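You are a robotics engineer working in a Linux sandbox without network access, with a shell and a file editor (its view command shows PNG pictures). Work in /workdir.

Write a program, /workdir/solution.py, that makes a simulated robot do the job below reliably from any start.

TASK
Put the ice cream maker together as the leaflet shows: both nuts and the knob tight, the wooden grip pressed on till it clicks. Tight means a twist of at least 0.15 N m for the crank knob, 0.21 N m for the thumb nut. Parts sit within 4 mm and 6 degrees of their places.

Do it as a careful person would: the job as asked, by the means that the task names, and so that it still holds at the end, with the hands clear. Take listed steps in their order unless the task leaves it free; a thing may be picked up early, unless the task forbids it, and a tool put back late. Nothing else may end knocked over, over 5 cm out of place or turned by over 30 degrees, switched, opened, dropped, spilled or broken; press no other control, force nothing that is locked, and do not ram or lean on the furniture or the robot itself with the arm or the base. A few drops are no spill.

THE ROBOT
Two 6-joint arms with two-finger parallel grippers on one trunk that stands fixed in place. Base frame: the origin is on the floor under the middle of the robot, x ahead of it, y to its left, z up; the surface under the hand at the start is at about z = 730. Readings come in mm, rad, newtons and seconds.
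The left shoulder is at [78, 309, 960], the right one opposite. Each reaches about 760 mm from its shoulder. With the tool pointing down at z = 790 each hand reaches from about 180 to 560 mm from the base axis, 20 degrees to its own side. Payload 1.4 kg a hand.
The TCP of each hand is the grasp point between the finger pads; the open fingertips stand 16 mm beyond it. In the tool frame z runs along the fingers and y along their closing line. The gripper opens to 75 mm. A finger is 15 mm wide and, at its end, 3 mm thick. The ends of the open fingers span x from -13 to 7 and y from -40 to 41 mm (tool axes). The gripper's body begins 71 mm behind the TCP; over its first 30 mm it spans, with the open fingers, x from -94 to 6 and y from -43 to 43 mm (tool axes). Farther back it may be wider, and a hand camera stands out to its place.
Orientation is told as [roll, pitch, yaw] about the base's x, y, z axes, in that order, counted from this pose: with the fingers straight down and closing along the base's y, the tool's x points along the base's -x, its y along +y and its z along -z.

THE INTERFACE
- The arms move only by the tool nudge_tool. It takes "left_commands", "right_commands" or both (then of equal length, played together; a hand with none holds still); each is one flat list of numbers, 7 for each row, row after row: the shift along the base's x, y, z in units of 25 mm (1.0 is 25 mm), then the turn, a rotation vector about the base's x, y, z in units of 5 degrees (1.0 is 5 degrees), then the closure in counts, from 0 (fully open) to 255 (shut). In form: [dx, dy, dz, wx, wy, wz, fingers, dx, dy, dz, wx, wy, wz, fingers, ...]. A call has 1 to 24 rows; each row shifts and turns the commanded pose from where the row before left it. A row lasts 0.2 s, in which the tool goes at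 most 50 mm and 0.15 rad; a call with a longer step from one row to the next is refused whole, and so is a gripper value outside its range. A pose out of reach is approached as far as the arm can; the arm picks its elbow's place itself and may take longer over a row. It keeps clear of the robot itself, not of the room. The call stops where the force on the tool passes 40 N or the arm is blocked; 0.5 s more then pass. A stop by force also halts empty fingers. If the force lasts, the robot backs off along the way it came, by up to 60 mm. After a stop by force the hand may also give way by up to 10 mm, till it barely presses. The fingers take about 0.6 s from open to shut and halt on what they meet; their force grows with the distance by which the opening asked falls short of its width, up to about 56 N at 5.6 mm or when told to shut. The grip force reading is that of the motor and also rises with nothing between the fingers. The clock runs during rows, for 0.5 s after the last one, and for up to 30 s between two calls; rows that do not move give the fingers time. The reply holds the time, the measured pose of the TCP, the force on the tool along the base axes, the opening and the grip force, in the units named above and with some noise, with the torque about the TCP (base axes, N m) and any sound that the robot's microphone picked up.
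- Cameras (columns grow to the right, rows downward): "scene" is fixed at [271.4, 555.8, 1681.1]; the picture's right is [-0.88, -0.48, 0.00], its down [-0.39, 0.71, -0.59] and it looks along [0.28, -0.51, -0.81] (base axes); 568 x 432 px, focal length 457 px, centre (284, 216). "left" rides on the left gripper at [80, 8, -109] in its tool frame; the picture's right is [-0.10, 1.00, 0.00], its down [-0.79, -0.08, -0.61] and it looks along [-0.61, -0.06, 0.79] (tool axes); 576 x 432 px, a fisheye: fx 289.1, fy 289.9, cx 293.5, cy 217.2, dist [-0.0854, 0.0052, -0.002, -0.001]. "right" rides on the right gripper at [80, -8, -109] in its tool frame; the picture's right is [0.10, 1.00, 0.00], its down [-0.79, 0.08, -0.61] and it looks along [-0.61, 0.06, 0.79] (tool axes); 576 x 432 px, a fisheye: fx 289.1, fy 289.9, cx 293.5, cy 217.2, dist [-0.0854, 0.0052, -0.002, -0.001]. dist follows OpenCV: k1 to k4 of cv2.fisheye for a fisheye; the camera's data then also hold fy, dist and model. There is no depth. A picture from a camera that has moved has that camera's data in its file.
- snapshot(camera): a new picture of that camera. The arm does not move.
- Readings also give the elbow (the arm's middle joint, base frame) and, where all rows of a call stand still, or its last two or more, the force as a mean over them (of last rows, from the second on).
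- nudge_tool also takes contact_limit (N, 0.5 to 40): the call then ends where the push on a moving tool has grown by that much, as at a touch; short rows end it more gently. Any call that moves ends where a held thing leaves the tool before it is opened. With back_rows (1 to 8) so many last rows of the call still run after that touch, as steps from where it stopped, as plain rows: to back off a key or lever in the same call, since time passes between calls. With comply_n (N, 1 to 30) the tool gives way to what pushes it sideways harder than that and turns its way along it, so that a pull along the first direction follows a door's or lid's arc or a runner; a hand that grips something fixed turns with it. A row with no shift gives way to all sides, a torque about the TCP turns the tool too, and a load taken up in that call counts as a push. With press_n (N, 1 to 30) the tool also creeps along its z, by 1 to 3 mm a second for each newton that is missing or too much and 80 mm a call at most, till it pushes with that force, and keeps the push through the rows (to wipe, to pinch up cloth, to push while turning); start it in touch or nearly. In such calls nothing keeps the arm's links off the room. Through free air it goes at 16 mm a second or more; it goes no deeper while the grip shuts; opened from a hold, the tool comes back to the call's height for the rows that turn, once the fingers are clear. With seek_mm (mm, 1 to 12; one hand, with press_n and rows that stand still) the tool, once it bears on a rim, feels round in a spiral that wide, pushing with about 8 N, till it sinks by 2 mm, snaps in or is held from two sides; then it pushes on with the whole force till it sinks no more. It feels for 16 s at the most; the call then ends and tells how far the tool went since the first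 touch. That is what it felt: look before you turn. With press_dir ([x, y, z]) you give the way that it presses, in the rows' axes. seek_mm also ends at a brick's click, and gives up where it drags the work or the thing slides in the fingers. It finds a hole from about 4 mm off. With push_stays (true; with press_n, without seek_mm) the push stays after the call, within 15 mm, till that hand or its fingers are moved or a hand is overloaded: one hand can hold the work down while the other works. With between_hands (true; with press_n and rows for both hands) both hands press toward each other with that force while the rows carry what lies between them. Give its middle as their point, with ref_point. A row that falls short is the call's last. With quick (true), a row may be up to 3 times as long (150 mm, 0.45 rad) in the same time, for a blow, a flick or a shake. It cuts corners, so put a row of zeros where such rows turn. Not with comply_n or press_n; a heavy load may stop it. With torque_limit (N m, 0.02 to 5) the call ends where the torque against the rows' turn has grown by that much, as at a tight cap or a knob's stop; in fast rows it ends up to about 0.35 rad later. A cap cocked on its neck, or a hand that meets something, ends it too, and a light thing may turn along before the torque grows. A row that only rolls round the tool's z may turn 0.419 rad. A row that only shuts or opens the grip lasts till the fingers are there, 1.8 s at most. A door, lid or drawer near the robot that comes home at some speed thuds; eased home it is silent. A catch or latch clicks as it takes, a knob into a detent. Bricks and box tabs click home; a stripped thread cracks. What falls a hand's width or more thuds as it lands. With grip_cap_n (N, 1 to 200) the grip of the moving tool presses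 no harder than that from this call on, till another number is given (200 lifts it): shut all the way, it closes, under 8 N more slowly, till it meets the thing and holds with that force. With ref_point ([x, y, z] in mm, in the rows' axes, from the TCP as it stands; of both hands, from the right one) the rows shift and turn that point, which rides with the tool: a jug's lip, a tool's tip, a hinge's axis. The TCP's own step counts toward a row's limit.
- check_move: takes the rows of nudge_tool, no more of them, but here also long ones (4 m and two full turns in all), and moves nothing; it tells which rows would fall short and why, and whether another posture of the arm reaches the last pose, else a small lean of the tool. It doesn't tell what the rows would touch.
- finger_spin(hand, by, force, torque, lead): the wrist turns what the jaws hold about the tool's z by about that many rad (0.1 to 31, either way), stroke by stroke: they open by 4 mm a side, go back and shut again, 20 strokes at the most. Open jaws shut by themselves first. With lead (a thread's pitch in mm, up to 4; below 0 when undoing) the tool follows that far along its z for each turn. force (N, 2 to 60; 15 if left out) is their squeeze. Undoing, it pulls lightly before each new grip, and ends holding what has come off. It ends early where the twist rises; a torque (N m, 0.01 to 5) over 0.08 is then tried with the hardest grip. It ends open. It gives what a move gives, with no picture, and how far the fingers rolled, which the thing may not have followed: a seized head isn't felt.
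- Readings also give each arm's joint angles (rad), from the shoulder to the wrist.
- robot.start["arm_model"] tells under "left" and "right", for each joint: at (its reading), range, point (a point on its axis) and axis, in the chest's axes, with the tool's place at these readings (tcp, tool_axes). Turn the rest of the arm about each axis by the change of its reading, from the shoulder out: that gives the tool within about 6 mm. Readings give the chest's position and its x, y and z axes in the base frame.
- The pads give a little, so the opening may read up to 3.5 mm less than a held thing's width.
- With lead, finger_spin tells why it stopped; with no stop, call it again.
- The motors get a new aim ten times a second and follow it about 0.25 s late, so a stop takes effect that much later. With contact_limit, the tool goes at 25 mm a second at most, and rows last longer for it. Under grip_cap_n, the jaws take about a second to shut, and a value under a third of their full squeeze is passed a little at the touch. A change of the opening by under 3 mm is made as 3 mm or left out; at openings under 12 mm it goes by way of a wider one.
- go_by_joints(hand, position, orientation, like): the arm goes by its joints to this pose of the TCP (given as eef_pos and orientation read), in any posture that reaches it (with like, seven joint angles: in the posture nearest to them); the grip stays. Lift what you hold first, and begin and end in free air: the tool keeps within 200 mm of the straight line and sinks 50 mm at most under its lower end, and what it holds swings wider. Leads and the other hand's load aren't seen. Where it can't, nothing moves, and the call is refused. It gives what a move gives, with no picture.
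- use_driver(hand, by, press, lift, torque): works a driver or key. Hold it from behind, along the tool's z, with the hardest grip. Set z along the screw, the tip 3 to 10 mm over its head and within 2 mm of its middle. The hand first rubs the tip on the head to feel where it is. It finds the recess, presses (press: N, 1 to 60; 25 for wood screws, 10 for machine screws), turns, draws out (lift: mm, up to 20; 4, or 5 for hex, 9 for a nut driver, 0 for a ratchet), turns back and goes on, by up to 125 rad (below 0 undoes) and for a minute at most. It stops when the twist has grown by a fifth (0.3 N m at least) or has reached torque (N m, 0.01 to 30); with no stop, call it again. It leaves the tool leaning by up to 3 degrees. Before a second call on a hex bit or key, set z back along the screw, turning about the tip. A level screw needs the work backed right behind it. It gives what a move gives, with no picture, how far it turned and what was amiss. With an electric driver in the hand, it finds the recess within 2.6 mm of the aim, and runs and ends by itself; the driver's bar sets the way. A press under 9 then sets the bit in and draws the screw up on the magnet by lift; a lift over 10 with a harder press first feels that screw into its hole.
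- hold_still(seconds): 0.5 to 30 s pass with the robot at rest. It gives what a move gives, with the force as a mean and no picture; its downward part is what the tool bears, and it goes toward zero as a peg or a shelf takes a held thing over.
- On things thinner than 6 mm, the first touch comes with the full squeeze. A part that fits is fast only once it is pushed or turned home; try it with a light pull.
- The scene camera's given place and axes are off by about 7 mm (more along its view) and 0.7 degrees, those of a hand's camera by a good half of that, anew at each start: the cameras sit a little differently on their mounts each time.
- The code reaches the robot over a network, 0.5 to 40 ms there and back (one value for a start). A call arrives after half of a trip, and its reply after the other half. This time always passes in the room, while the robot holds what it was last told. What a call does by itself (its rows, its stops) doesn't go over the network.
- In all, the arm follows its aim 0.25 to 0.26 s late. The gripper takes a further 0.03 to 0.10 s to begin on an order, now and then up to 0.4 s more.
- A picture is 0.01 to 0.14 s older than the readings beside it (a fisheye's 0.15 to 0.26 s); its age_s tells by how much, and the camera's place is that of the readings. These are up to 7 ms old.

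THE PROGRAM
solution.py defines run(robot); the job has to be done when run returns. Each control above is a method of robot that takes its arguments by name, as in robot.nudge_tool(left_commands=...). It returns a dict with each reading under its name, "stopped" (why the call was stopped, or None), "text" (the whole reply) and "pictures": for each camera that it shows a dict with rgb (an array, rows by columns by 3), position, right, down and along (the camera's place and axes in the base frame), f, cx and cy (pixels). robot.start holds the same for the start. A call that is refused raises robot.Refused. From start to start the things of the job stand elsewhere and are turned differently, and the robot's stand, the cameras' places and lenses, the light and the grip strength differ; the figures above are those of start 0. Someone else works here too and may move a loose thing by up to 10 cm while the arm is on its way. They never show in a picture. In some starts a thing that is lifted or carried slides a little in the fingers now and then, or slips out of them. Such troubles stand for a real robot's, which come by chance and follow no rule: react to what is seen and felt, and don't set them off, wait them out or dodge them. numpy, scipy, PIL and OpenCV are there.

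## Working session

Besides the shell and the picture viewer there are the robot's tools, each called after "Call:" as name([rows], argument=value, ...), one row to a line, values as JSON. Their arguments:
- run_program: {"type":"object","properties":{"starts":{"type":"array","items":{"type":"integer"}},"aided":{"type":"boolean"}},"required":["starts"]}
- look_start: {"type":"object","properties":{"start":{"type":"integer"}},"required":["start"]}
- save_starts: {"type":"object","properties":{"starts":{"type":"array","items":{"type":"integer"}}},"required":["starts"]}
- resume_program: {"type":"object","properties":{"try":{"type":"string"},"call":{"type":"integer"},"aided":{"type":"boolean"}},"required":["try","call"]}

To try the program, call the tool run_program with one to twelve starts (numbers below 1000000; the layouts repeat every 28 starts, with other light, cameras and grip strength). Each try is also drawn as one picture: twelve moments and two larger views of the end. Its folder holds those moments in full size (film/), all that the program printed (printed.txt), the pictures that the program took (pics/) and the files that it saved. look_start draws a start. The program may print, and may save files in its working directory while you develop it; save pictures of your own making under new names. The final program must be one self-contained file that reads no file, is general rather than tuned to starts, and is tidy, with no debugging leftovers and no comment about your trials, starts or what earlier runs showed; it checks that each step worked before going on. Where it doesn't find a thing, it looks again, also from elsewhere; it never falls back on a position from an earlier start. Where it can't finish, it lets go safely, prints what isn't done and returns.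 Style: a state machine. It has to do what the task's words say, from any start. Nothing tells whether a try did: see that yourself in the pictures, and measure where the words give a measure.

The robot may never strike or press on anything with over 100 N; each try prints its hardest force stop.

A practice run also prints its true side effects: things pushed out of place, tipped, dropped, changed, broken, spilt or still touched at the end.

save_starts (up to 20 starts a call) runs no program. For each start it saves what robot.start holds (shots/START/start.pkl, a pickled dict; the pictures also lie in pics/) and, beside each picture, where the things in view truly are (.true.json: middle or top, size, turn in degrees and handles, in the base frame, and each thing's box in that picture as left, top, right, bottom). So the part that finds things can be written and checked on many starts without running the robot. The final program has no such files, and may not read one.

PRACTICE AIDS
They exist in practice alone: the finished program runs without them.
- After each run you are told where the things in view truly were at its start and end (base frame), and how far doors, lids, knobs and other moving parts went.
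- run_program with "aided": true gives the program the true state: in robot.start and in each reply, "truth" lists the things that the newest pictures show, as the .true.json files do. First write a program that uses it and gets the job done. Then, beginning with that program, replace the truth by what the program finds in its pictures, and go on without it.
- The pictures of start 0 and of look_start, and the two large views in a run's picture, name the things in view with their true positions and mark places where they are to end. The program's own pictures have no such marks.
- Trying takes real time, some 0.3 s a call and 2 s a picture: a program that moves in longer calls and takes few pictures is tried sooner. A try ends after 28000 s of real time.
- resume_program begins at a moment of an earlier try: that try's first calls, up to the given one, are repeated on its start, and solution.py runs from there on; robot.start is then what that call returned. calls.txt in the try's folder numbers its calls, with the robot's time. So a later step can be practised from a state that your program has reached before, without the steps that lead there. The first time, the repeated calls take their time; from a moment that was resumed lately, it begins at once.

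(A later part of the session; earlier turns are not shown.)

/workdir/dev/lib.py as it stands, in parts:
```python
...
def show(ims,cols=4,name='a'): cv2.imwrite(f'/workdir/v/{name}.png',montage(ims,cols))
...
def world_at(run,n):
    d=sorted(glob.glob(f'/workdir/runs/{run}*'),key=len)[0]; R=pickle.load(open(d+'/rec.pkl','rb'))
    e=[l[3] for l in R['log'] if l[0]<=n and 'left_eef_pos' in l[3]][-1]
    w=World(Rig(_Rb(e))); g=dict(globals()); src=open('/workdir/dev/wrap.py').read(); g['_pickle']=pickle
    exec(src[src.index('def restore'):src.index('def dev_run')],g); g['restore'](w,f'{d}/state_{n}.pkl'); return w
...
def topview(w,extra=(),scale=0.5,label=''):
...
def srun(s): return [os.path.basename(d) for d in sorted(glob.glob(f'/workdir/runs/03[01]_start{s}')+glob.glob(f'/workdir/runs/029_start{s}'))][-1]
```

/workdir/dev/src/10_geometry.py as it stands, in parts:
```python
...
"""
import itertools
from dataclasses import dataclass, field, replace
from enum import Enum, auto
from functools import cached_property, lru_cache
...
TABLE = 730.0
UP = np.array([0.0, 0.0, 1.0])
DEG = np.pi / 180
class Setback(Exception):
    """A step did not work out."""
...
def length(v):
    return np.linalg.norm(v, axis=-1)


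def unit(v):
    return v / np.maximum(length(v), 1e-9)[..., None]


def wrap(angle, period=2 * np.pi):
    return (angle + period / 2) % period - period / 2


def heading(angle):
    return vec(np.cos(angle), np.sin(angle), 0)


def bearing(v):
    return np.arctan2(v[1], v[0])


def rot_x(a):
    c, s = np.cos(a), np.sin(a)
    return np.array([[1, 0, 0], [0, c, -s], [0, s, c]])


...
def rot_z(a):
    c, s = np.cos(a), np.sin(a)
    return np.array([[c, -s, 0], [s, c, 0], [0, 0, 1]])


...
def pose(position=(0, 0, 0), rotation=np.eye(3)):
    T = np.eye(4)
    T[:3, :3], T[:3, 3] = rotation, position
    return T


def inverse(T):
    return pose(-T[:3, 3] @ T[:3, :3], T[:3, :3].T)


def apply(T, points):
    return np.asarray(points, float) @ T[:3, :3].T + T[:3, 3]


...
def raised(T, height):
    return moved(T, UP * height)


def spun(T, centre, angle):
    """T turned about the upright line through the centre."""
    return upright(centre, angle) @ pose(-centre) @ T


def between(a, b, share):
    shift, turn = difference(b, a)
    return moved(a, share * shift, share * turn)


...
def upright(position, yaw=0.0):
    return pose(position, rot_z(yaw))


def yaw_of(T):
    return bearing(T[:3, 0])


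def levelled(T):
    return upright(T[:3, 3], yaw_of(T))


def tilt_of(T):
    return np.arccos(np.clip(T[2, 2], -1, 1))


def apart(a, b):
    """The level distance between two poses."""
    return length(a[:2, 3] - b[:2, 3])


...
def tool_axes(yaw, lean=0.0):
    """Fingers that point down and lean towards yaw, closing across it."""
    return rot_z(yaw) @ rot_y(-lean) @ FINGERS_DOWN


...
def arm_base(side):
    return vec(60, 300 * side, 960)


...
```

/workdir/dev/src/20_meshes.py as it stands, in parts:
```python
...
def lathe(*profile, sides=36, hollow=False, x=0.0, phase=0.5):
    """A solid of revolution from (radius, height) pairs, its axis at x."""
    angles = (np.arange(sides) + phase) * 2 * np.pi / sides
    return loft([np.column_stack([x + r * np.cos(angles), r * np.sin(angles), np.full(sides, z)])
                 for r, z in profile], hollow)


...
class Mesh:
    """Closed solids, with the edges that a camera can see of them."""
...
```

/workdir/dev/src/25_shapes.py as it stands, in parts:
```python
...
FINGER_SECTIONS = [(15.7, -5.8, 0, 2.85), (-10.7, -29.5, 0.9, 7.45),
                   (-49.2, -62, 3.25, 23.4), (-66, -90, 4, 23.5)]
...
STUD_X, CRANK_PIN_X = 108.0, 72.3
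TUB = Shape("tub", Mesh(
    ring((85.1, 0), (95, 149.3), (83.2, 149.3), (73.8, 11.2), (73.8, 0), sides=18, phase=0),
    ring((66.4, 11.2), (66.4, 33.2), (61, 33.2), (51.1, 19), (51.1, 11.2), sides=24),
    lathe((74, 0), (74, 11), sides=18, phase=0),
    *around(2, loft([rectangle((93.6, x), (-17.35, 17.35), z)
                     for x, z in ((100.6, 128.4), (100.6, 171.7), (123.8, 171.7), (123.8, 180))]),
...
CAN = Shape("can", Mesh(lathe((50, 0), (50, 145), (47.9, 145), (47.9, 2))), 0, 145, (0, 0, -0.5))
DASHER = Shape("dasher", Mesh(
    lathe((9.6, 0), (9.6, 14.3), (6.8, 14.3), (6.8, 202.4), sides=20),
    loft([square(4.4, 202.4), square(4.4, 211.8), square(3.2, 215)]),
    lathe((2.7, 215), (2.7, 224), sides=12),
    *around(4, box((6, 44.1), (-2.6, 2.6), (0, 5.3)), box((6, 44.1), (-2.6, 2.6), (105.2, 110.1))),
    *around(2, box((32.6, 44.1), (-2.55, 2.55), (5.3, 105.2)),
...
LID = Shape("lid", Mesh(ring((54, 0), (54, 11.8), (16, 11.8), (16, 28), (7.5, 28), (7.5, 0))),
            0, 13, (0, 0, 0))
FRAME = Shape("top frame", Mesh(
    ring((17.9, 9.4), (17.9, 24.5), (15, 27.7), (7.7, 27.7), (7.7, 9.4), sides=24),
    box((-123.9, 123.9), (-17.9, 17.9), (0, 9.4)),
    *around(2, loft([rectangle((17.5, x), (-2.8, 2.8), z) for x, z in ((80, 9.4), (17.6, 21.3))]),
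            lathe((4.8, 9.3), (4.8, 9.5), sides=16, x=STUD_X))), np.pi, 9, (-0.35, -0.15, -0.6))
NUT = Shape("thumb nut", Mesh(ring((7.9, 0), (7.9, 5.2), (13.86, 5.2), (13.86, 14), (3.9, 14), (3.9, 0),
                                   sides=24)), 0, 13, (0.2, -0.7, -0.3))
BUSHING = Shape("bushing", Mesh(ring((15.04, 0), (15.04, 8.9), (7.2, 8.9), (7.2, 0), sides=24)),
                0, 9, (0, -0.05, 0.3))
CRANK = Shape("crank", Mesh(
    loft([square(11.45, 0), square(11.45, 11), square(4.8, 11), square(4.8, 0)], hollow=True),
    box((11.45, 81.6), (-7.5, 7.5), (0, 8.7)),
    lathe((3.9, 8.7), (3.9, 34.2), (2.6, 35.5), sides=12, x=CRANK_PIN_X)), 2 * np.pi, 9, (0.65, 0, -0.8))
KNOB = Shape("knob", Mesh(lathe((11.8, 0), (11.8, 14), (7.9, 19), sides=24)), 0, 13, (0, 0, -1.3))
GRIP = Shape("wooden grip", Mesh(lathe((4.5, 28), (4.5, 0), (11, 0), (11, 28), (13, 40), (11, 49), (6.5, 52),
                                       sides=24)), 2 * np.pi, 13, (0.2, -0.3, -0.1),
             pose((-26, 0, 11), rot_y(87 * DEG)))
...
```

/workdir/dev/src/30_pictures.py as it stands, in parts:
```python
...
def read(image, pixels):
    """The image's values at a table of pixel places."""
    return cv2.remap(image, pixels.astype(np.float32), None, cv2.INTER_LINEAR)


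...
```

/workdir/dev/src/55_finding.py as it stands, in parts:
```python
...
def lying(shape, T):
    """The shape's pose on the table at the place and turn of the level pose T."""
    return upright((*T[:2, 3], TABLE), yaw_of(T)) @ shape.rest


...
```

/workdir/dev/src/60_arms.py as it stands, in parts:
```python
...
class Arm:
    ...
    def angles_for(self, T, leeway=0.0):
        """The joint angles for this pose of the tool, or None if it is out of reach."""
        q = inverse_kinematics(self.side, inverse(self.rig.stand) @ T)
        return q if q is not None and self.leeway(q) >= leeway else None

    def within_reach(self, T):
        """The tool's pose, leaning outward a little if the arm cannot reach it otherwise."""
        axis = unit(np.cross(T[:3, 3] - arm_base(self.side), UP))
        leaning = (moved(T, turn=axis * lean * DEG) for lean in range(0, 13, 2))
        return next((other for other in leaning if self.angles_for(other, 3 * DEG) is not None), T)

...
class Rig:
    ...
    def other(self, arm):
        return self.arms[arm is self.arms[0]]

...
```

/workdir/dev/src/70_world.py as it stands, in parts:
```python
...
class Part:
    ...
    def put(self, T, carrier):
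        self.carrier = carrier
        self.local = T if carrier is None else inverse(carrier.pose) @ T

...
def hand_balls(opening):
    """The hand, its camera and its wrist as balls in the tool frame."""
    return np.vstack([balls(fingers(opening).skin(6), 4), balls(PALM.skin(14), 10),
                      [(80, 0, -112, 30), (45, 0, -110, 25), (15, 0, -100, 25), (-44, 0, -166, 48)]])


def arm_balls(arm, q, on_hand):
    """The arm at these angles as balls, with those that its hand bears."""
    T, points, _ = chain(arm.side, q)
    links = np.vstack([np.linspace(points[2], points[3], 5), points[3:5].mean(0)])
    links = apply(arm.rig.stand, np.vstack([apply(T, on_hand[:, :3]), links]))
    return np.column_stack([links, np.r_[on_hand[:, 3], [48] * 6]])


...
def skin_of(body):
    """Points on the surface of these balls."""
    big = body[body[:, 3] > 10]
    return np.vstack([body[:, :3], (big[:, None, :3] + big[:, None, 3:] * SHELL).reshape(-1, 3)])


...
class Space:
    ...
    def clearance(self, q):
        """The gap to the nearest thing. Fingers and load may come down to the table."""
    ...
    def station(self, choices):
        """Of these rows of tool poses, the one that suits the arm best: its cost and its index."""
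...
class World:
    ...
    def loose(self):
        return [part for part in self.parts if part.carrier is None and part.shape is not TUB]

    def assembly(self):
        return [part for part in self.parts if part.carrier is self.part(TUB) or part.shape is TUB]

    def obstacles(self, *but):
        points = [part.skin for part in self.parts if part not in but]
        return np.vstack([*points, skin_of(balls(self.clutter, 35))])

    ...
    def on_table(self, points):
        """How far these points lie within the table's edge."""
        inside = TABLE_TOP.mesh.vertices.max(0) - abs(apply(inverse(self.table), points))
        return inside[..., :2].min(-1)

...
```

```bash
cd /workdir; cat > dev/src/72_handling.py <<'E'


# ---------------------------------------------------------------- handling

FINGERTIP = FINGER_SECTIONS[0][0]


@dataclass(eq=False)
class Grasp:
    """A pose of the tool in a part's frame, and the part's width there."""
    tool: np.ndarray
    width: float
    cost: float

    @property
    def opening(self):
        return min(self.width + 28, 75)


def pinch(point, depth, yaw, lean):
    """The tool's pose with its fingertips this far past the point."""
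    return pose(point, tool_axes(yaw * DEG, lean * DEG)) @ pose((0, 0, depth - FINGERTIP))


def pinches(width, point, depth, leans, yaws=(0,), frame=pose(), cost=0.0):
    """Grasps at a point with each of these leans and yaws, the first ones at the least cost."""
    return [Grasp(frame @ pinch(point, depth - abs(lean) / 20, yaw, lean), width,
                  cost + rank / len(leans) + abs(wrap(yaw, 180)) / 100)
            for rank, lean in enumerate(leans) for yaw in yaws]


def turns(T, period):
    """The pose after each turn about its z by this period, or by small steps if that is 0."""
    return [T @ pose(rotation=rot_z(angle)) for angle in np.arange(0, 6.28, period or 15 * DEG)]


@dataclass(eq=False)
class Handling:
    """How a shape is taken, and where it goes.

    The grasps hold after each turn by grasp_period too; the spare ones only serve to
    move the part on the table. The seat is a place in the host's frame, and the part
    fits there after each turn by seat_period. It goes down to it by travel, from as far
    aside as catch and as far askew as spin. A light push leaves it at stop over the seat,
    give or take slack. A threaded part is then screwed on till it bears the twist, in N mm.
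    """
    grasps: list
    grasp_period: float
    force: float
    host: Shape
    seat: tuple
    seat_period: float
    travel: float
    catch: float
    spin: float = 0.0
    stop: float = 0.0
    slack: float = 2.5
    twist: float = 0.0
    lift: float = 45.0
    spares: tuple = ()


HANDLING = {
    CAN: Handling(
        [grasp for y in (49, -49) for grasp in pinches(3, (0, y, 131), 9, (20, 30, 10, 45, 0, 60))],
        0, force=60, host=TUB, seat=(0, 0, 12), seat_period=0, travel=140, catch=3),
    DASHER: Handling(
        pinches(13.6, (0, 0, 178), 12, (30, 20, 45, 60, 75)),
        0, force=50, host=CAN, seat=(0, 0, 4), seat_period=0, travel=141, catch=2, lift=70),
    LID: Handling(
        pinches(32, (0, 0, 21), 7, (20, 30, 10, 40, 0)),
        0, force=50, host=CAN, seat=(0, 0, 137), seat_period=0, travel=91, catch=1.4),
    FRAME: Handling(
        pinches(35.8, (0, 0, 18), 7, (20, 10, 30, 0, 40), (0, 18, -18, 36, -36)),
        np.pi, force=55, host=TUB, seat=(0, 0, 181), seat_period=np.pi, travel=59, catch=1.4, spin=0.6 * DEG),
    NUT: Handling(
        pinches(27.7, (0, 0, 9.5), 6, (0, 10, 20, 30, 40)),
        0, force=35, host=TUB, seat=(STUD_X, 0, 190.4), seat_period=0, travel=10.6, catch=1.3,
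        stop=8.2, slack=0.8, twist=360),
    BUSHING: Handling(
        pinches(30, (0, 0, 6), 4, (10, 20, 0, 30, 40)),
        0, force=35, host=DASHER, seat=(0, 0, 192.7), seat_period=0, travel=31.3, catch=1),
    CRANK: Handling(
        pinches(22.9, (0, 0, 7), 5, (10, 20, 0, 30, 40), (0, 180)),
        2 * np.pi, force=50, host=DASHER, seat=(0, 0, 202.4), seat_period=np.pi / 2, travel=21.6, catch=1.3,
        spin=6 * DEG, lift=55, spares=pinches(7.8, (CRANK_PIN_X, 0, 24), 9, (20, 40), range(0, 360, 30), cost=2)),
    KNOB: Handling(
        pinches(23.6, (0, 0, 8.5), 6.5, (0, 10, 20, 30, 40)),
        0, force=35, host=DASHER, seat=(0, 0, 213.4), seat_period=0, travel=10.6, catch=1.2,
        stop=8.2, slack=0.8, twist=280),
    GRIP: Handling(
        pinches(22, (-2, 0, 12), 8, (0, -10, 10, 25, 40), (0, 180), inverse(GRIP.rest)),
        2 * np.pi, force=45, host=CRANK, seat=(CRANK_PIN_X, 0, 8.7), seat_period=0, travel=26.8, catch=1.8,
        stop=4, slack=6, spares=pinches(52, (0, 0, 11), 8, (20, 30, 40), (90, -90), inverse(GRIP.rest), cost=2)),
}
TUB_GRASPS = [Grasp(turned @ pose((0, 87.7, 149.3), rot_x(-3.8 * DEG)) @ pinch((0, 0, 0), 20 + lean / 6, yaw, lean),
                    11.6, lean / 40)
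              for lean in (0, 15, 30, 45, 60) for yaw in (0, 180) for turned in turns(pose(), 20 * DEG)]
PIN_GRASPS = [pinch((CRANK_PIN_X, 0, 22), 8, 180 + yaw, lean) for yaw in range(-60, 61, 10) for lean in (90, 98)]
HEAD_GRASPS = [turned @ pinch((0, 0, 40), 9, 0, lean) for lean in (10, 20, 30) for turned in turns(pose(), 0)]
E
cat > dev/src/75_plans.py <<'E'


# ------------------------------------------------------------------- plans

@dataclass
class Transfer:
    """An arm takes a part with the tool at pick, and lets go of it with the tool at drop."""
    part: Part
    arm: Arm
    grasp: Grasp
    pick: np.ndarray
    drop: np.ndarray
    seats: bool = False

    @property
    def end(self):
        return self.drop @ inverse(self.pick) @ self.part.pose


@dataclass
class Site:
    """A pose of the tub at which the arm can screw on the nuts and the knob."""
    arm: Arm
    pose: np.ndarray


def seats_of(world, part, site):
    """The places where the part belongs. The crank is to point at the hand that will hold it."""
    handling = HANDLING[part.shape]
    host = world.part(handling.host).pose
    if part.shape is NUT:
        seats = [levelled(turned @ pose(handling.seat)) for turned in turns(host, np.pi)]
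        others = [other for other in world.assembly() if other.shape is NUT and other is not part]
        return [seat for seat in seats if all(apart(seat, other.pose) > 50 for other in others)]
    seat = levelled(host @ pose(handling.seat))
    if part.shape is CRANK:
        wanted = bearing(arm_base(-site.arm.side) - seat[:3, 3])
        return [upright(seat[:3, 3], wanted + wrap(yaw_of(seat) - wanted, handling.seat_period))]
    return [seat]


def table_stations(arm, handling, tool):
    return [raised(tool, handling.lift), raised(tool, 4)]


def seat_stations(arm, handling, tool):
    low = raised(tool, handling.stop + 1)
    poses = [raised(tool, handling.travel + 4), raised(low, 3), arm.within_reach(raised(tool, handling.travel + 25))]
    if handling.twist:
        poses += [spun(low, low[:3, 3], -angle * DEG) for angle in (45, 90, 135)]
    return poses


def holds(world, part, poses, stations, among, narrower=0):
    """For each (arm, grasp) that suits the part in one of these poses: the cost and the tool's pose."""
    handling, found = HANDLING[part.shape], {}
    space = lru_cache(None)(lambda arm, opening: world.space(arm, opening, but=[part]))
    for arm, grasp in among:
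        tools = [T @ grasp.tool for T in poses]
        tools = [tool for tool in tools if arm.angles_for(tool) is not None]
        if tools:
            cost, index = space(arm, grasp.opening - narrower).station([stations(arm, handling, tool) for tool in tools])
            if index is not None:
                found[arm, grasp] = cost + grasp.cost, tools[index]
    return found


def picks_at(world, part, T, among=None):
    handling = HANDLING[part.shape]
    among = itertools.product(world.rig.arms, [*handling.grasps, *handling.spares]) if among is None else among
    return holds(world, part, turns(T, handling.grasp_period), table_stations, among)


def seating_holds(part, site, arms):
    handling = HANDLING[part.shape]
    return [(site.arm, handling.grasps[0])] if handling.twist else list(itertools.product(arms, handling.grasps))


def seatings(world, part, site):
    """The holds with which the part can be set in its place."""
    period = 2 * np.pi if part.shape is CRANK else HANDLING[part.shape].seat_period
    poses = [turned for seat in seats_of(world, part, site) for turned in turns(seat, period)]
    return holds(world, part, poses, seat_stations, seating_holds(part, site, world.rig.arms), narrower=16)


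def cheapest(part, picks, drops, seats=False):
    key = min((key for key in picks if key in drops), key=lambda key: picks[key][0] + drops[key][0], default=None)
    return key and Transfer(part, *key, picks[key][1], drops[key][1], seats)


def intrudes(points, zone):
    """Whether a thing with these points comes near the zone."""
    return np.isfinite(zone.query(points, distance_upper_bound=30)[0]).any(-1)


APRON = Mesh(lathe((145, 0), (145, 10)))


def tubs_way(world, site):
    """The zone that the tub passes on its way to the site, with room for the hands there."""
    way = [between(world.part(TUB).pose, site.pose, share) for share in np.linspace(0, 1, 12)]
    return cKDTree(np.vstack([apply(site.pose, APRON.skin(20)), *[apply(T, TUB.mesh.skin(20)) for T in way]]))


def free_spots(world, part, zone, arms):
    """Poses of the part on free table outside the zone and within these arms' reach, the handiest first."""
    shape, handling = part.shape, HANDLING[part.shape]
    yaws = np.arange(0, handling.grasp_period - 0.01, 30 * DEG) if handling.grasp_period else [yaw_of(part.pose)]
    spots = np.array([lying(shape, upright((x, y, 0), yaw))
                      for x in range(140, 680, 20) for y in range(-760, 761, 20) for yaw in yaws])
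    radii = np.array([length(spots[:, :2, 3] - arm_base(arm.side)[:2]) for arm in arms]).min(0)
    keep = (radii > 200) & (radii < 620) & (world.on_table(spots[:, :3, 3]) > 35)
    spots, radii = spots[keep], radii[keep]
    skin = shape.mesh.skin(12)
    points = skin[::len(skin) // 60 + 1] @ spots[:, :3, :3].transpose(0, 2, 1) + spots[:, None, :3, 3]
    gaps = cKDTree(world.obstacles(part)[::3, :2]).query(points[..., :2], distance_upper_bound=70)[0].min(1)
    edges = world.on_table(points).min(1)
    costs = (length(spots[:, :2, 3] - part.pose[:2, 3]) / 300 + np.maximum(radii - 400, 0) / 80
             + np.maximum(70 - gaps, 0) / 20 + np.maximum(70 - edges, 0) / 40)
    keep = (gaps > 28) & (edges > 20) & ~intrudes(points, zone)
    return spots[keep][costs[keep].argsort()]


def plan_moving(world, part, zone, picks, wanted):
    """The transfer by one of the picks to a free spot outside the zone, and a wanted pick from there."""
    period = HANDLING[part.shape].grasp_period or 45 * DEG

    def reaching(keys, spot):
        return [(arm, grasp) for arm, grasp in keys
                if any(arm.angles_for(turned @ grasp.tool, 2 * DEG) is not None for turned in turns(spot, period))]

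    spots = free_spots(world, part, zone, {arm for arm, _ in wanted}) if picks and wanted else []
    tried = (spot for spot in spots[:4000] if reaching(wanted, spot) and reaching(picks, spot))
    for spot in itertools.islice(tried, 150):
        drops = picks_at(world, part, spot, picks)
        onward = drops and picks_at(world, part, spot, wanted)
        if onward:
            return [cheapest(part, picks, drops), cheapest(part, onward, onward)]
    return None


def first_step(world, site, part, plan, zone, patience=2):
    """The first transfer of the plan for a part, or one that takes a hindering part out of its way."""
    transfers = plan(world)
    if transfers or not patience:
        return transfers and transfers[0]
    transfers = plan(world.without(other for other in world.loose() if other is not part))
    if not transfers:
        return None
    needed = [skin_of(arm_balls(step.arm, step.arm.angles_for(tool), hand_balls(round(step.grasp.opening))))
              for step in transfers for tool in (step.pick, step.drop)]
    needed = cKDTree(np.vstack([*needed, apply(transfers[0].end, part.shape.mesh.skin(12))]))
    hindering = [other for other in world.loose() if other is not part and intrudes(other.skin, needed)]
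    return plan_clearing(world, site, hindering, cKDTree(np.vstack([zone.data, needed.data])), patience - 1)


def plan_clearing(world, site, parts, zone, patience=2):
    """A transfer towards taking these parts out of the zone, best to where they can be fitted from."""
    def plan(world):
        picks = picks_at(world, part, part.pose)
        arms = world.rig.arms if part.shape in (CRANK, GRIP) else [site.arm]
        return (plan_moving(world, part, zone, picks, seating_holds(part, site, arms))
                or plan_moving(world, part, zone, picks, picks))

    for depth, part in itertools.product(range(patience + 1), parts):
        transfer = first_step(world, site, part, plan, zone, depth)
        if transfer:
            return transfer
    return None


def plan_fitting(world, site, part):
    """The next transfer towards fitting the part."""
    def plan(world):
        picks, drops = picks_at(world, part, part.pose), seatings(world, part, site)
        direct = cheapest(part, picks, drops, seats=True)
        return [direct] if direct else plan_moving(world, part, zone, picks, drops)

    zone = cKDTree(world.part(TUB).skin)
    return first_step(world, site, part, plan, zone)


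def is_workable(world, site, leeway):
    """Whether the site's arm can turn the nuts and the knob there, and the other can reach the crank."""
    arm, centre = site.arm, site.pose[:3, 3]
    for x, height in ((0, 256), (STUD_X, 220), (-STUD_X, 220)):
        point = apply(site.pose, (x, 0, height))
        outward = bearing(point - arm_base(arm.side))
        if any(arm.angles_for(pose(point, tool_axes(outward + roll * DEG)), leeway) is None for roll in (-50, 0, 50)):
            return False
    across = bearing(centre - arm_base(-arm.side))
    holder = pose(centre + 240 * UP - 45 * heading(across), tool_axes(across, np.pi / 2))
    return world.rig.other(arm).angles_for(holder, 5 * DEG + leeway) is not None


def site_as_it_stands(world):
    """The tub's present place as a site, or None if it will not do."""
    sites = [Site(arm, world.part(TUB).pose) for arm in world.rig.arms]
    return next((site for site in sites
                 if is_workable(world, site, 1.5 * DEG) and world.on_table(site.pose[:3, 3]) > 55), None)


def choose_site(world):
    """The place for the tub that takes the least clearing, dragging and handing over."""
    tub, best = world.part(TUB).pose, (np.inf, None)
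    skins = [part.skin[::5] for part in world.loose()]
    for arm, radius, angle in itertools.product(world.rig.arms, range(270, 350, 10), np.arange(-60, 61, 4) * DEG):
        centre = arm_base(arm.side) * (1, 1, 0) + TABLE * UP + radius * heading(angle)
        turn = wrap(angle + np.pi / 2 - yaw_of(tub), np.pi)
        site = Site(arm, upright(centre, yaw_of(tub) + turn))
        if world.on_table(centre) < 78 or not is_workable(world, site, 5 * DEG):
            continue
        way = tubs_way(world, site)
        cost = (sum(intrudes(skin, way) for skin in skins) + 5 * intrudes(world.clutter, way)
                + apart(tub, site.pose) / 120 + max(0, 110 - world.on_table(centre)) / 40
                + apart(site.pose, pose(arm_base(-arm.side))) / 100)
        best = min(best, (cost, site), key=lambda choice: choice[0])
    if best[1] is None:
        raise Setback("no place is found for the tub")
    return best[1]


def plan_drag(world, site):
    """The hold on the tub's wall that takes it farthest towards the site, in a list."""
    tub, best = world.part(TUB), (-np.inf, None)
    way = [between(tub.pose, site.pose, share) for share in np.linspace(0, 1, 9)]
    for arm in world.rig.arms:
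        at_tub = world.space(arm, TUB_GRASPS[0].opening)
        on_way = world.space(arm, TUB_GRASPS[0].width, but=world.assembly())
        for grasp in TUB_GRASPS:
            pick = tub.pose @ grasp.tool
            angles = list(itertools.takewhile(lambda q: q is not None, (
                arm.angles_for(T @ grasp.tool, 4 * DEG) for T in way)))
            leading = unit((pick - tub.pose)[:2, 3]) @ unit((site.pose - tub.pose)[:2, 3])
            bonus = 1.5 * leading - grasp.cost
            if len(angles) < 3 or len(angles) + bonus <= best[0]:
                continue
            count = len(list(itertools.takewhile(lambda q: on_way.clearance(q) > 20, angles)))
            merit = count + bonus - at_tub.station([[raised(pick, 50), pick]])[0] / 2
            if count >= 3 and merit > best[0]:
                best = merit, [Transfer(tub, arm, grasp, pick, way[count - 1] @ grasp.tool)]
    return best[1]


def plan_bringing_tub(world, site):
    """The next transfer towards having the tub at the site."""
    zone = tubs_way(world, site)
    in_the_way = [part for part in world.loose() if intrudes(part.skin, zone)]
    if in_the_way:
        return plan_clearing(world, site, in_the_way, zone)
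    return first_step(world, site, world.part(TUB), lambda world: plan_drag(world, site), zone)
E
python3 - <<'E'
import re
f='/workdir/dev/src/70_world.py'; s=open(f).read()
s=s.replace('''    def obstacles(self, *but):''','''    def without(self, parts):
        """The world as it would be without these parts."""
        world, parts = copy(self), list(parts)
        world.parts = [part for part in self.parts if part not in parts]
        return world

    def obstacles(self, *but):''')
open(f,'w').write(s)
f='/workdir/dev/src/10_geometry.py'; s=open(f).read()
s=s.replace('import itertools\n','import itertools\nfrom copy import copy\n'); open(f,'w').write(s)
E
cat > dev/p1.py <<'E'
"""offline dry run of the planner on surveyed worlds"""
exec(open('/workdir/dev/lib.py').read())
ORDER=(CAN,DASHER,LID,FRAME,NUT,NUT,BUSHING,CRANK,KNOB,GRIP)
def lean(T): return round(180-tilt_of(T)/DEG)
def dry(w,out):
    tub=w.part(TUB); site=site_as_it_stands(w) or choose_site(w); first=topview(w,[(TUB,site.pose)],0.3)
    def do(t):
        out.append(f'({t.part.shape.name[-4:].strip()} {t.arm.name[0]}{lean(t.pick)})'); t.part.put(lying(t.part.shape,levelled(t.end@inverse(t.part.shape.rest))),None)
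    out.append(f'{site.arm.name[0]}{site.pose[:2,3].round().astype(int)}')
    for k in range(14):
        if site_as_it_stands(w): break
        t=plan_bringing_tub(w,site)
        if not t: raise Setback('tub')
        do(t)
    site=site_as_it_stands(w); second=topview(w,[],0.3)
    for s in ORDER:
        p=[p for p in w.parts if p.shape is s and not p.fitted][0]
        for k in range(6):
            t=plan_fitting(w,site,p)
            if not t: raise Setback(s.name)
            if t.seats: break
            do(t)
        else: raise Setback('loop')
        p.put(t.end,tub); p.fitted=True; out.append(f'{t.arm.name[0]}{lean(t.drop)}')
    return first,second
ims=[]
for s in sys.argv[1:]:
    w=world_at(srun(s),65); t0=time.time(); out=[]
    try: ims+=dry(w,out)
    except Setback as e: out+=['FAIL',str(e)]; ims+=[topview(w,[],0.3)]*2
    print(s,'%.0fs'%(time.time()-t0),*out,flush=True)
show(ims,4)
E
(python3 dev/p1.py $(seq 0 13) > /tmp/a.txt 2>&1 &  python3 dev/p1.py $(seq 14 27) > /tmp/b.txt 2>&1; wait); cat /tmp/a.txt /tmp/b.txt
```

```text
0 5s l[389 277] (can l20) (lid l20) (tub l60) l20 l75 l40 (rame r40) l20 l0 (nut r30) l0 l10 l30 (knob r0) l0 r87
1 3s l[387 229] l20 l60 l40 l40 (nut l30) l0 l0 l40 l20 (knob r0) l0 r87
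2 6s l[393 229] (can l20) (lid l30) (tub l4) l20 l30 l40 (rame r20) l30 (nut r0) l0 l0 l20 (rank r30) l0 l0 r87
3 5s l[379 278] (can l20) (lid l20) (tub l30) l20 l45 l40 (rame r40) l20 (nut r30) l0 l0 l10 l10 l0 (grip r20) r87
Traceback (most recent call last):
  File "/workdir/dev/p1.py", line 29, in <module>
    try: ims+=dry(w,out)
              ~~~^^^^^^^
  File "/workdir/dev/p1.py", line 19, in dry
    t=plan_fitting(w,site,p)
  File "/workdir/dev/src/75_plans.py", line 180, in plan_fitting
    return first_step(world, site, part, plan, zone)
  File "/workdir/dev/src/75_plans.py", line 144, in first_step
    transfers = plan(world)
  File "/workdir/dev/src/75_plans.py", line 175, in plan
    picks, drops = picks_at(world, part, part.pose), seatings(world, part, site)
                                                     ~~~~~~~~^^^^^^^^^^^^^^^^^^^
  File "/workdir/dev/src/75_plans.py", line 83, in seatings
    return holds(world, part, poses, seat_stations, seating_holds(part, site, world.rig.arms), narrower=16)
                                                    ~~~~~~~~~~~~~^^^^^^^^^^^^^^^^^^^^^^^^^^^^
  File "/workdir/dev/src/75_plans.py", line 76, in seating_holds
    return [(site.arm, handling.grasps[0])] if handling.twist else list(itertools.product(arms, handling.grasps))
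             ^^^^^^^^
AttributeError: 'NoneType' object has no attribute 'arm'
14 9s r[267 -70] (nut r0) (nut r0) (rank r10) (knob r0) (grip r10) (tub l4) r60 l75 l40 r20 r0 r0 r10 r10 r0 r77
15 6s l[397 253] (can l20) (knob l0) (tub l4) l20 l30 l40 l40 (nut r0) l0 l0 l30 l10 l0 (grip r30) r87
16 6s l[313  88] (can l20) (hing l10) (tub l30) l20 l30 l40 r20 (nut l30) l0 l0 l10 (rank r10) r20 l0 r87
17 6s l[367 257] (can l20) (sher l30) (sher l30) (lid l20) (nut l0) (tub l45) l20 l30 l40 l20 (nut r0) l0 l0 l40 (rank r40) l10 l0 r97
18 9s l[334 154] (nut l0) (rank l10) (tub l16) l20 l45 l40 r30 l0 (nut r0) l0 l10 (rank l20) l10 (knob r20) l0 r87
19 5s l[389 277] (can l20) (lid l20) (nut l0) (tub l4) l20 l30 l40 (rame r30) l20 l0 l0 (hing r10) l10 l10 l0 r87
Traceback (most recent call last):
  File "/workdir/dev/p1.py", line 29, in <module>
    try: ims+=dry(w,out)
              ~~~^^^^^^^
  File "/workdir/dev/p1.py", line 19, in dry
    t=plan_fitting(w,site,p)
  File "/workdir/dev/src/75_plans.py", line 180, in plan_fitting
    return first_step(world, site, part, plan, zone)
  File "/workdir/dev/src/75_plans.py", line 144, in first_step
    transfers = plan(world)
  File "/workdir/dev/src/75_plans.py", line 175, in plan
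    picks, drops = picks_at(world, part, part.pose), seatings(world, part, site)
                                                     ~~~~~~~~^^^^^^^^^^^^^^^^^^^
  File "/workdir/dev/src/75_plans.py", line 83, in seatings
    return holds(world, part, poses, seat_stations, seating_holds(part, site, world.rig.arms), narrower=16)
                                                    ~~~~~~~~~~~~~^^^^^^^^^^^^^^^^^^^^^^^^^^^^
  File "/workdir/dev/src/75_plans.py", line 76, in seating_holds
    return [(site.arm, handling.grasps[0])] if handling.twist else list(itertools.product(arms, handling.grasps))
             ^^^^^^^^
AttributeError: 'NoneType' object has no attribute 'arm'
```

```bash
cd /workdir; sed -i "s/^    site=site_as_it_stands(w); second/    else: raise Setback('loop')\n    site=site_as_it_stands(w); second/" dev/p1.py; (python3 dev/p1.py $(seq 4 13) > /tmp/a.txt 2>&1 &  python3 dev/p1.py $(seq 20 27) > /tmp/b.txt 2>&1; wait); cat /tmp/a.txt /tmp/b.txt
```

```text
4 6s l[320  81] (can l20) (can l20) (can l20) (can l20) (can l20) (can l20) (can l20) (can l20) (can l20) (can l20) (can l20) (can l20) (can l20) (can l20) FAIL loop
5 4s l[393 229] (can l20) (sher l30) (sher l30) (sher l30) (sher l30) (sher l30) (sher l30) (sher l30) (sher l30) (sher l30) (sher l30) (sher l30) (sher l30) (sher l30) FAIL loop
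6 5s l[343 150] (can l20) (knob l0) (tub l4) l20 l30 l40 l20 (nut r0) l0 l0 r30 r40 l0 r77
7 6s l[361 166] (can l20) (hing r10) (tub l16) l20 l30 l40 r40 l0 (nut r0) l0 l10 r40 (knob r0) l0 r87
8 5s l[313  88] (can l20) (knob l0) (tub l4) l20 l30 l40 r20 (nut l20) l0 (nut l30) l0 l10 r20 l0 r62
9 6s l[324 244] (can r20) (rame r20) (hing l10) (rank l10) (tub l16) l20 l30 l40 l20 (nut r0) l0 (nut r0) l0 l10 l10 l0 r77
10 5s l[383 231] (can l20) (tub l4) l20 l30 l40 l40 (nut r10) l0 (nut r30) l0 l10 l0 (knob r0) l0 r77
11 5s l[361 191] (can l20) (can l20) (tub l30) l20 l30 l40 r40 (nut r20) l0 l0 r40 r40 (knob r0) l0 r87
12 5s l[379 184] (can l20) (lid l20) (rank l10) (tub l45) l20 l30 l40 r40 l0 (nut r0) l0 r40 l10 (knob r0) l0 r87
13 5s l[331 130] (can l20) (nut l0) (tub l15) l20 l30 l40 r30 l0 (nut r40) l0 l20 r30 (knob r20) l0 l62
20 7s l[325 159] (can l20) (lid l20) (lid l20) (lid l20) (lid l20) (lid l20) (lid l20) (lid l20) (lid l20) (lid l20) (lid l20) (lid l20) (lid l20) (lid l20) FAIL loop
21 4s l[360 140] (can l20) (can l20) (can l20) (can l20) (can l20) (can l20) (can l20) (can l20) (can l20) (can l20) (can l20) (can l20) (can l20) (can l20) FAIL loop
22 8s l[377 209] (sher l30) (tub l45) l20 l30 l40 (rame r40) l20 (nut r0) l0 (nut r0) l0 l30 l10 l0 l62
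23 5s l[367 257] (can l20) (sher l30) (tub l15) l20 l30 l40 (rame r20) l20 (nut r0) l0 l0 l30 l10 l0 r87
24 5s l[305  64] (can l20) (tub l4) l20 l30 l40 r20 (nut l30) l0 (nut l40) l0 r20 r20 l0 r62
25 4s l[314 141] (lid l20) (tub l15) l20 l30 l40 r30 l0 l0 r30 r30 l0 r87
26 4s l[360 140] (can l20) (can l20) (can l20) (can l20) (can l20) (can l20) (can l20) (can l20) (can l20) (can l20) (can l20) (can l20) (can l20) (can l20) FAIL loop
27 6s l[387 206] (can l21) (tub l30) l20 l60 l40 (rame r40) l20 (nut r30) l0 l0 l30 (rank l40) l10 (knob r10) l0 r62
```

```bash
cd /workdir; python3 - <<'E'
f='/workdir/dev/src/75_plans.py'; s=open(f).read()
s=s.replace('''def intrudes(points, zone):''','''def intrudes(points, zone, margin=28):''').replace("distance_upper_bound=30)[0]).any(-1)","distance_upper_bound=margin)[0]).any(-1)")
s=s.replace("~intrudes(points, zone)","~intrudes(points, zone, 50)")
open(f,'w').write(s)
E
(python3 dev/p1.py $(seq 0 13) > /tmp/a.txt 2>&1 &  python3 dev/p1.py $(seq 14 27) > /tmp/b.txt 2>&1; wait); cat /tmp/a.txt /tmp/b.txt
```

```text
0 4s l[389 277] (can l20) (lid l20) (tub l60) l20 l75 l40 (rame r40) l20 l0 (nut r30) l0 l10 l30 (knob r0) l0 r87
1 3s l[387 229] l20 l60 l40 l40 (nut l30) l0 l0 l40 l20 (knob r0) l0 r87
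2 6s l[393 229] (can l20) (lid l30) (tub l4) l20 l30 l40 (rame r20) l30 (nut r0) l0 l0 l20 (rank r30) l10 l0 r87
3 6s l[367 257] (can l20) (lid l20) (rank r10) (tub l30) l20 l45 l40 (rame r40) l20 (nut r30) l0 l0 l10 l10 l0 r77
4 6s l[320  81] (can l20) (lid l20) (tub l16) l20 l30 l40 r20 (nut r40) l0 (nut r30) l0 r20 r30 (knob r0) l0 r77
5 5s l[393 229] (can l20) (sher l30) (tub l4) l20 l30 l40 (rame r20) l20 (nut r0) l0 (nut r0) l0 l10 l20 l0 r77
6 5s l[343 150] (can l20) (knob l0) (tub l4) l20 l30 l40 l20 (nut r0) l0 l0 r30 r40 l0 r77
7 4s l[361 166] (can l20) (hing l10) (tub l16) l20 l30 l40 r40 l0 (nut r0) l0 l10 r40 (knob r0) l0 r87
8 5s l[313  88] (can l20) (knob l0) (tub l4) l20 l30 l40 r20 (nut l20) l0 (nut l30) l0 l10 r20 l0 r62
9 7s l[324 244] (can r20) (rame r20) (hing l10) (rank l10) (tub l16) l20 l30 l40 l20 (nut r0) l0 (nut r0) l0 l10 l10 l0 r77
10 5s l[383 231] (can l20) (tub l4) l20 l30 l40 l40 (nut r10) l0 (nut r30) l0 l10 l0 (knob r0) l0 r77
11 5s l[361 191] (can l20) (tub l30) l20 l30 l40 r40 (nut r20) l0 l0 r40 r40 (knob r0) l0 r87
12 5s l[379 184] (can l20) (lid l20) (rank l10) (tub l45) l20 l30 l40 r40 l0 (nut r0) l0 r40 l10 (knob r0) l0 r87
13 5s l[340 125] (can l20) (nut l0) (tub l15) l20 l30 l40 r30 l0 (nut r40) l0 l20 r30 (knob r40) l0 l62
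14 7s r[269 -99] (nut r0) (nut r0) (hing r10) (rank r10) (knob r0) (grip l30) (tub r4) r60 l75 l40 r20 r0 r0 r10 r10 r0 l87
15 5s l[397 253] (can l20) (knob l0) (tub l4) l20 l30 l40 l40 (nut r0) l0 l0 l30 l10 l0 (grip r30) r87
16 6s l[313  88] (can l20) (hing l10) (tub l30) l20 l30 l40 r20 (nut l30) l0 l0 l10 (rank r10) r20 l0 r87
17 5s l[324 244] (can l20) (sher l30) (lid l20) (nut l0) (tub l45) l20 l30 l40 l20 (nut r0) l0 l0 l40 (rank r40) l0 l0 r97
18 7s l[343 150] (nut l0) (rank l10) (tub l16) l20 l45 l40 r30 l0 (nut r0) l0 l10 (rank l20) l10 (knob r20) l0 r87
19 5s l[399 276] (can l20) (lid l20) (tub l4) l20 l30 l40 (rame r30) l20 l0 l0 (hing r10) l10 l10 l0 r87
20 5s l[325 159] (can l20) (lid l20) (tub l4) l20 l30 l40 r30 (nut r0) l0 (nut l30) l0 r30 r40 l0 r87
21 6s l[360 140] (can l20) (hing l40) (tub l4) l20 l30 l40 r30 (nut r0) l0 (nut r0) l0 l10 r30 (knob r0) l0 r47
22 7s l[377 209] (sher l30) (tub l45) l20 l30 l40 (rame r40) l20 (nut r0) l0 (nut r0) l0 l30 l10 l0 l62
23 6s l[290 107] (can l20) (nut l0) (grip r0) (tub l60) l20 l30 l40 r40 (nut r0) l0 l0 r40 r40 l0 r87
24 5s l[305  64] (can l20) (tub l4) l20 l30 l40 r20 (nut l30) l0 (nut l40) l0 r20 r20 l0 r62
25 4s l[314 141] (lid l20) (tub l15) l20 l30 l40 r30 l0 l0 r30 r30 l0 r87
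26 5s l[360 140] (can l20) (tub l30) l20 l30 l40 r30 (nut r20) l0 l0 r30 r30 (knob r0) l0 r87
27 6s l[387 206] (can l21) (tub l30) l20 l60 l40 (rame r40) l20 (nut r30) l0 l0 l30 (rank l40) l10 (knob r10) l0 r62
```

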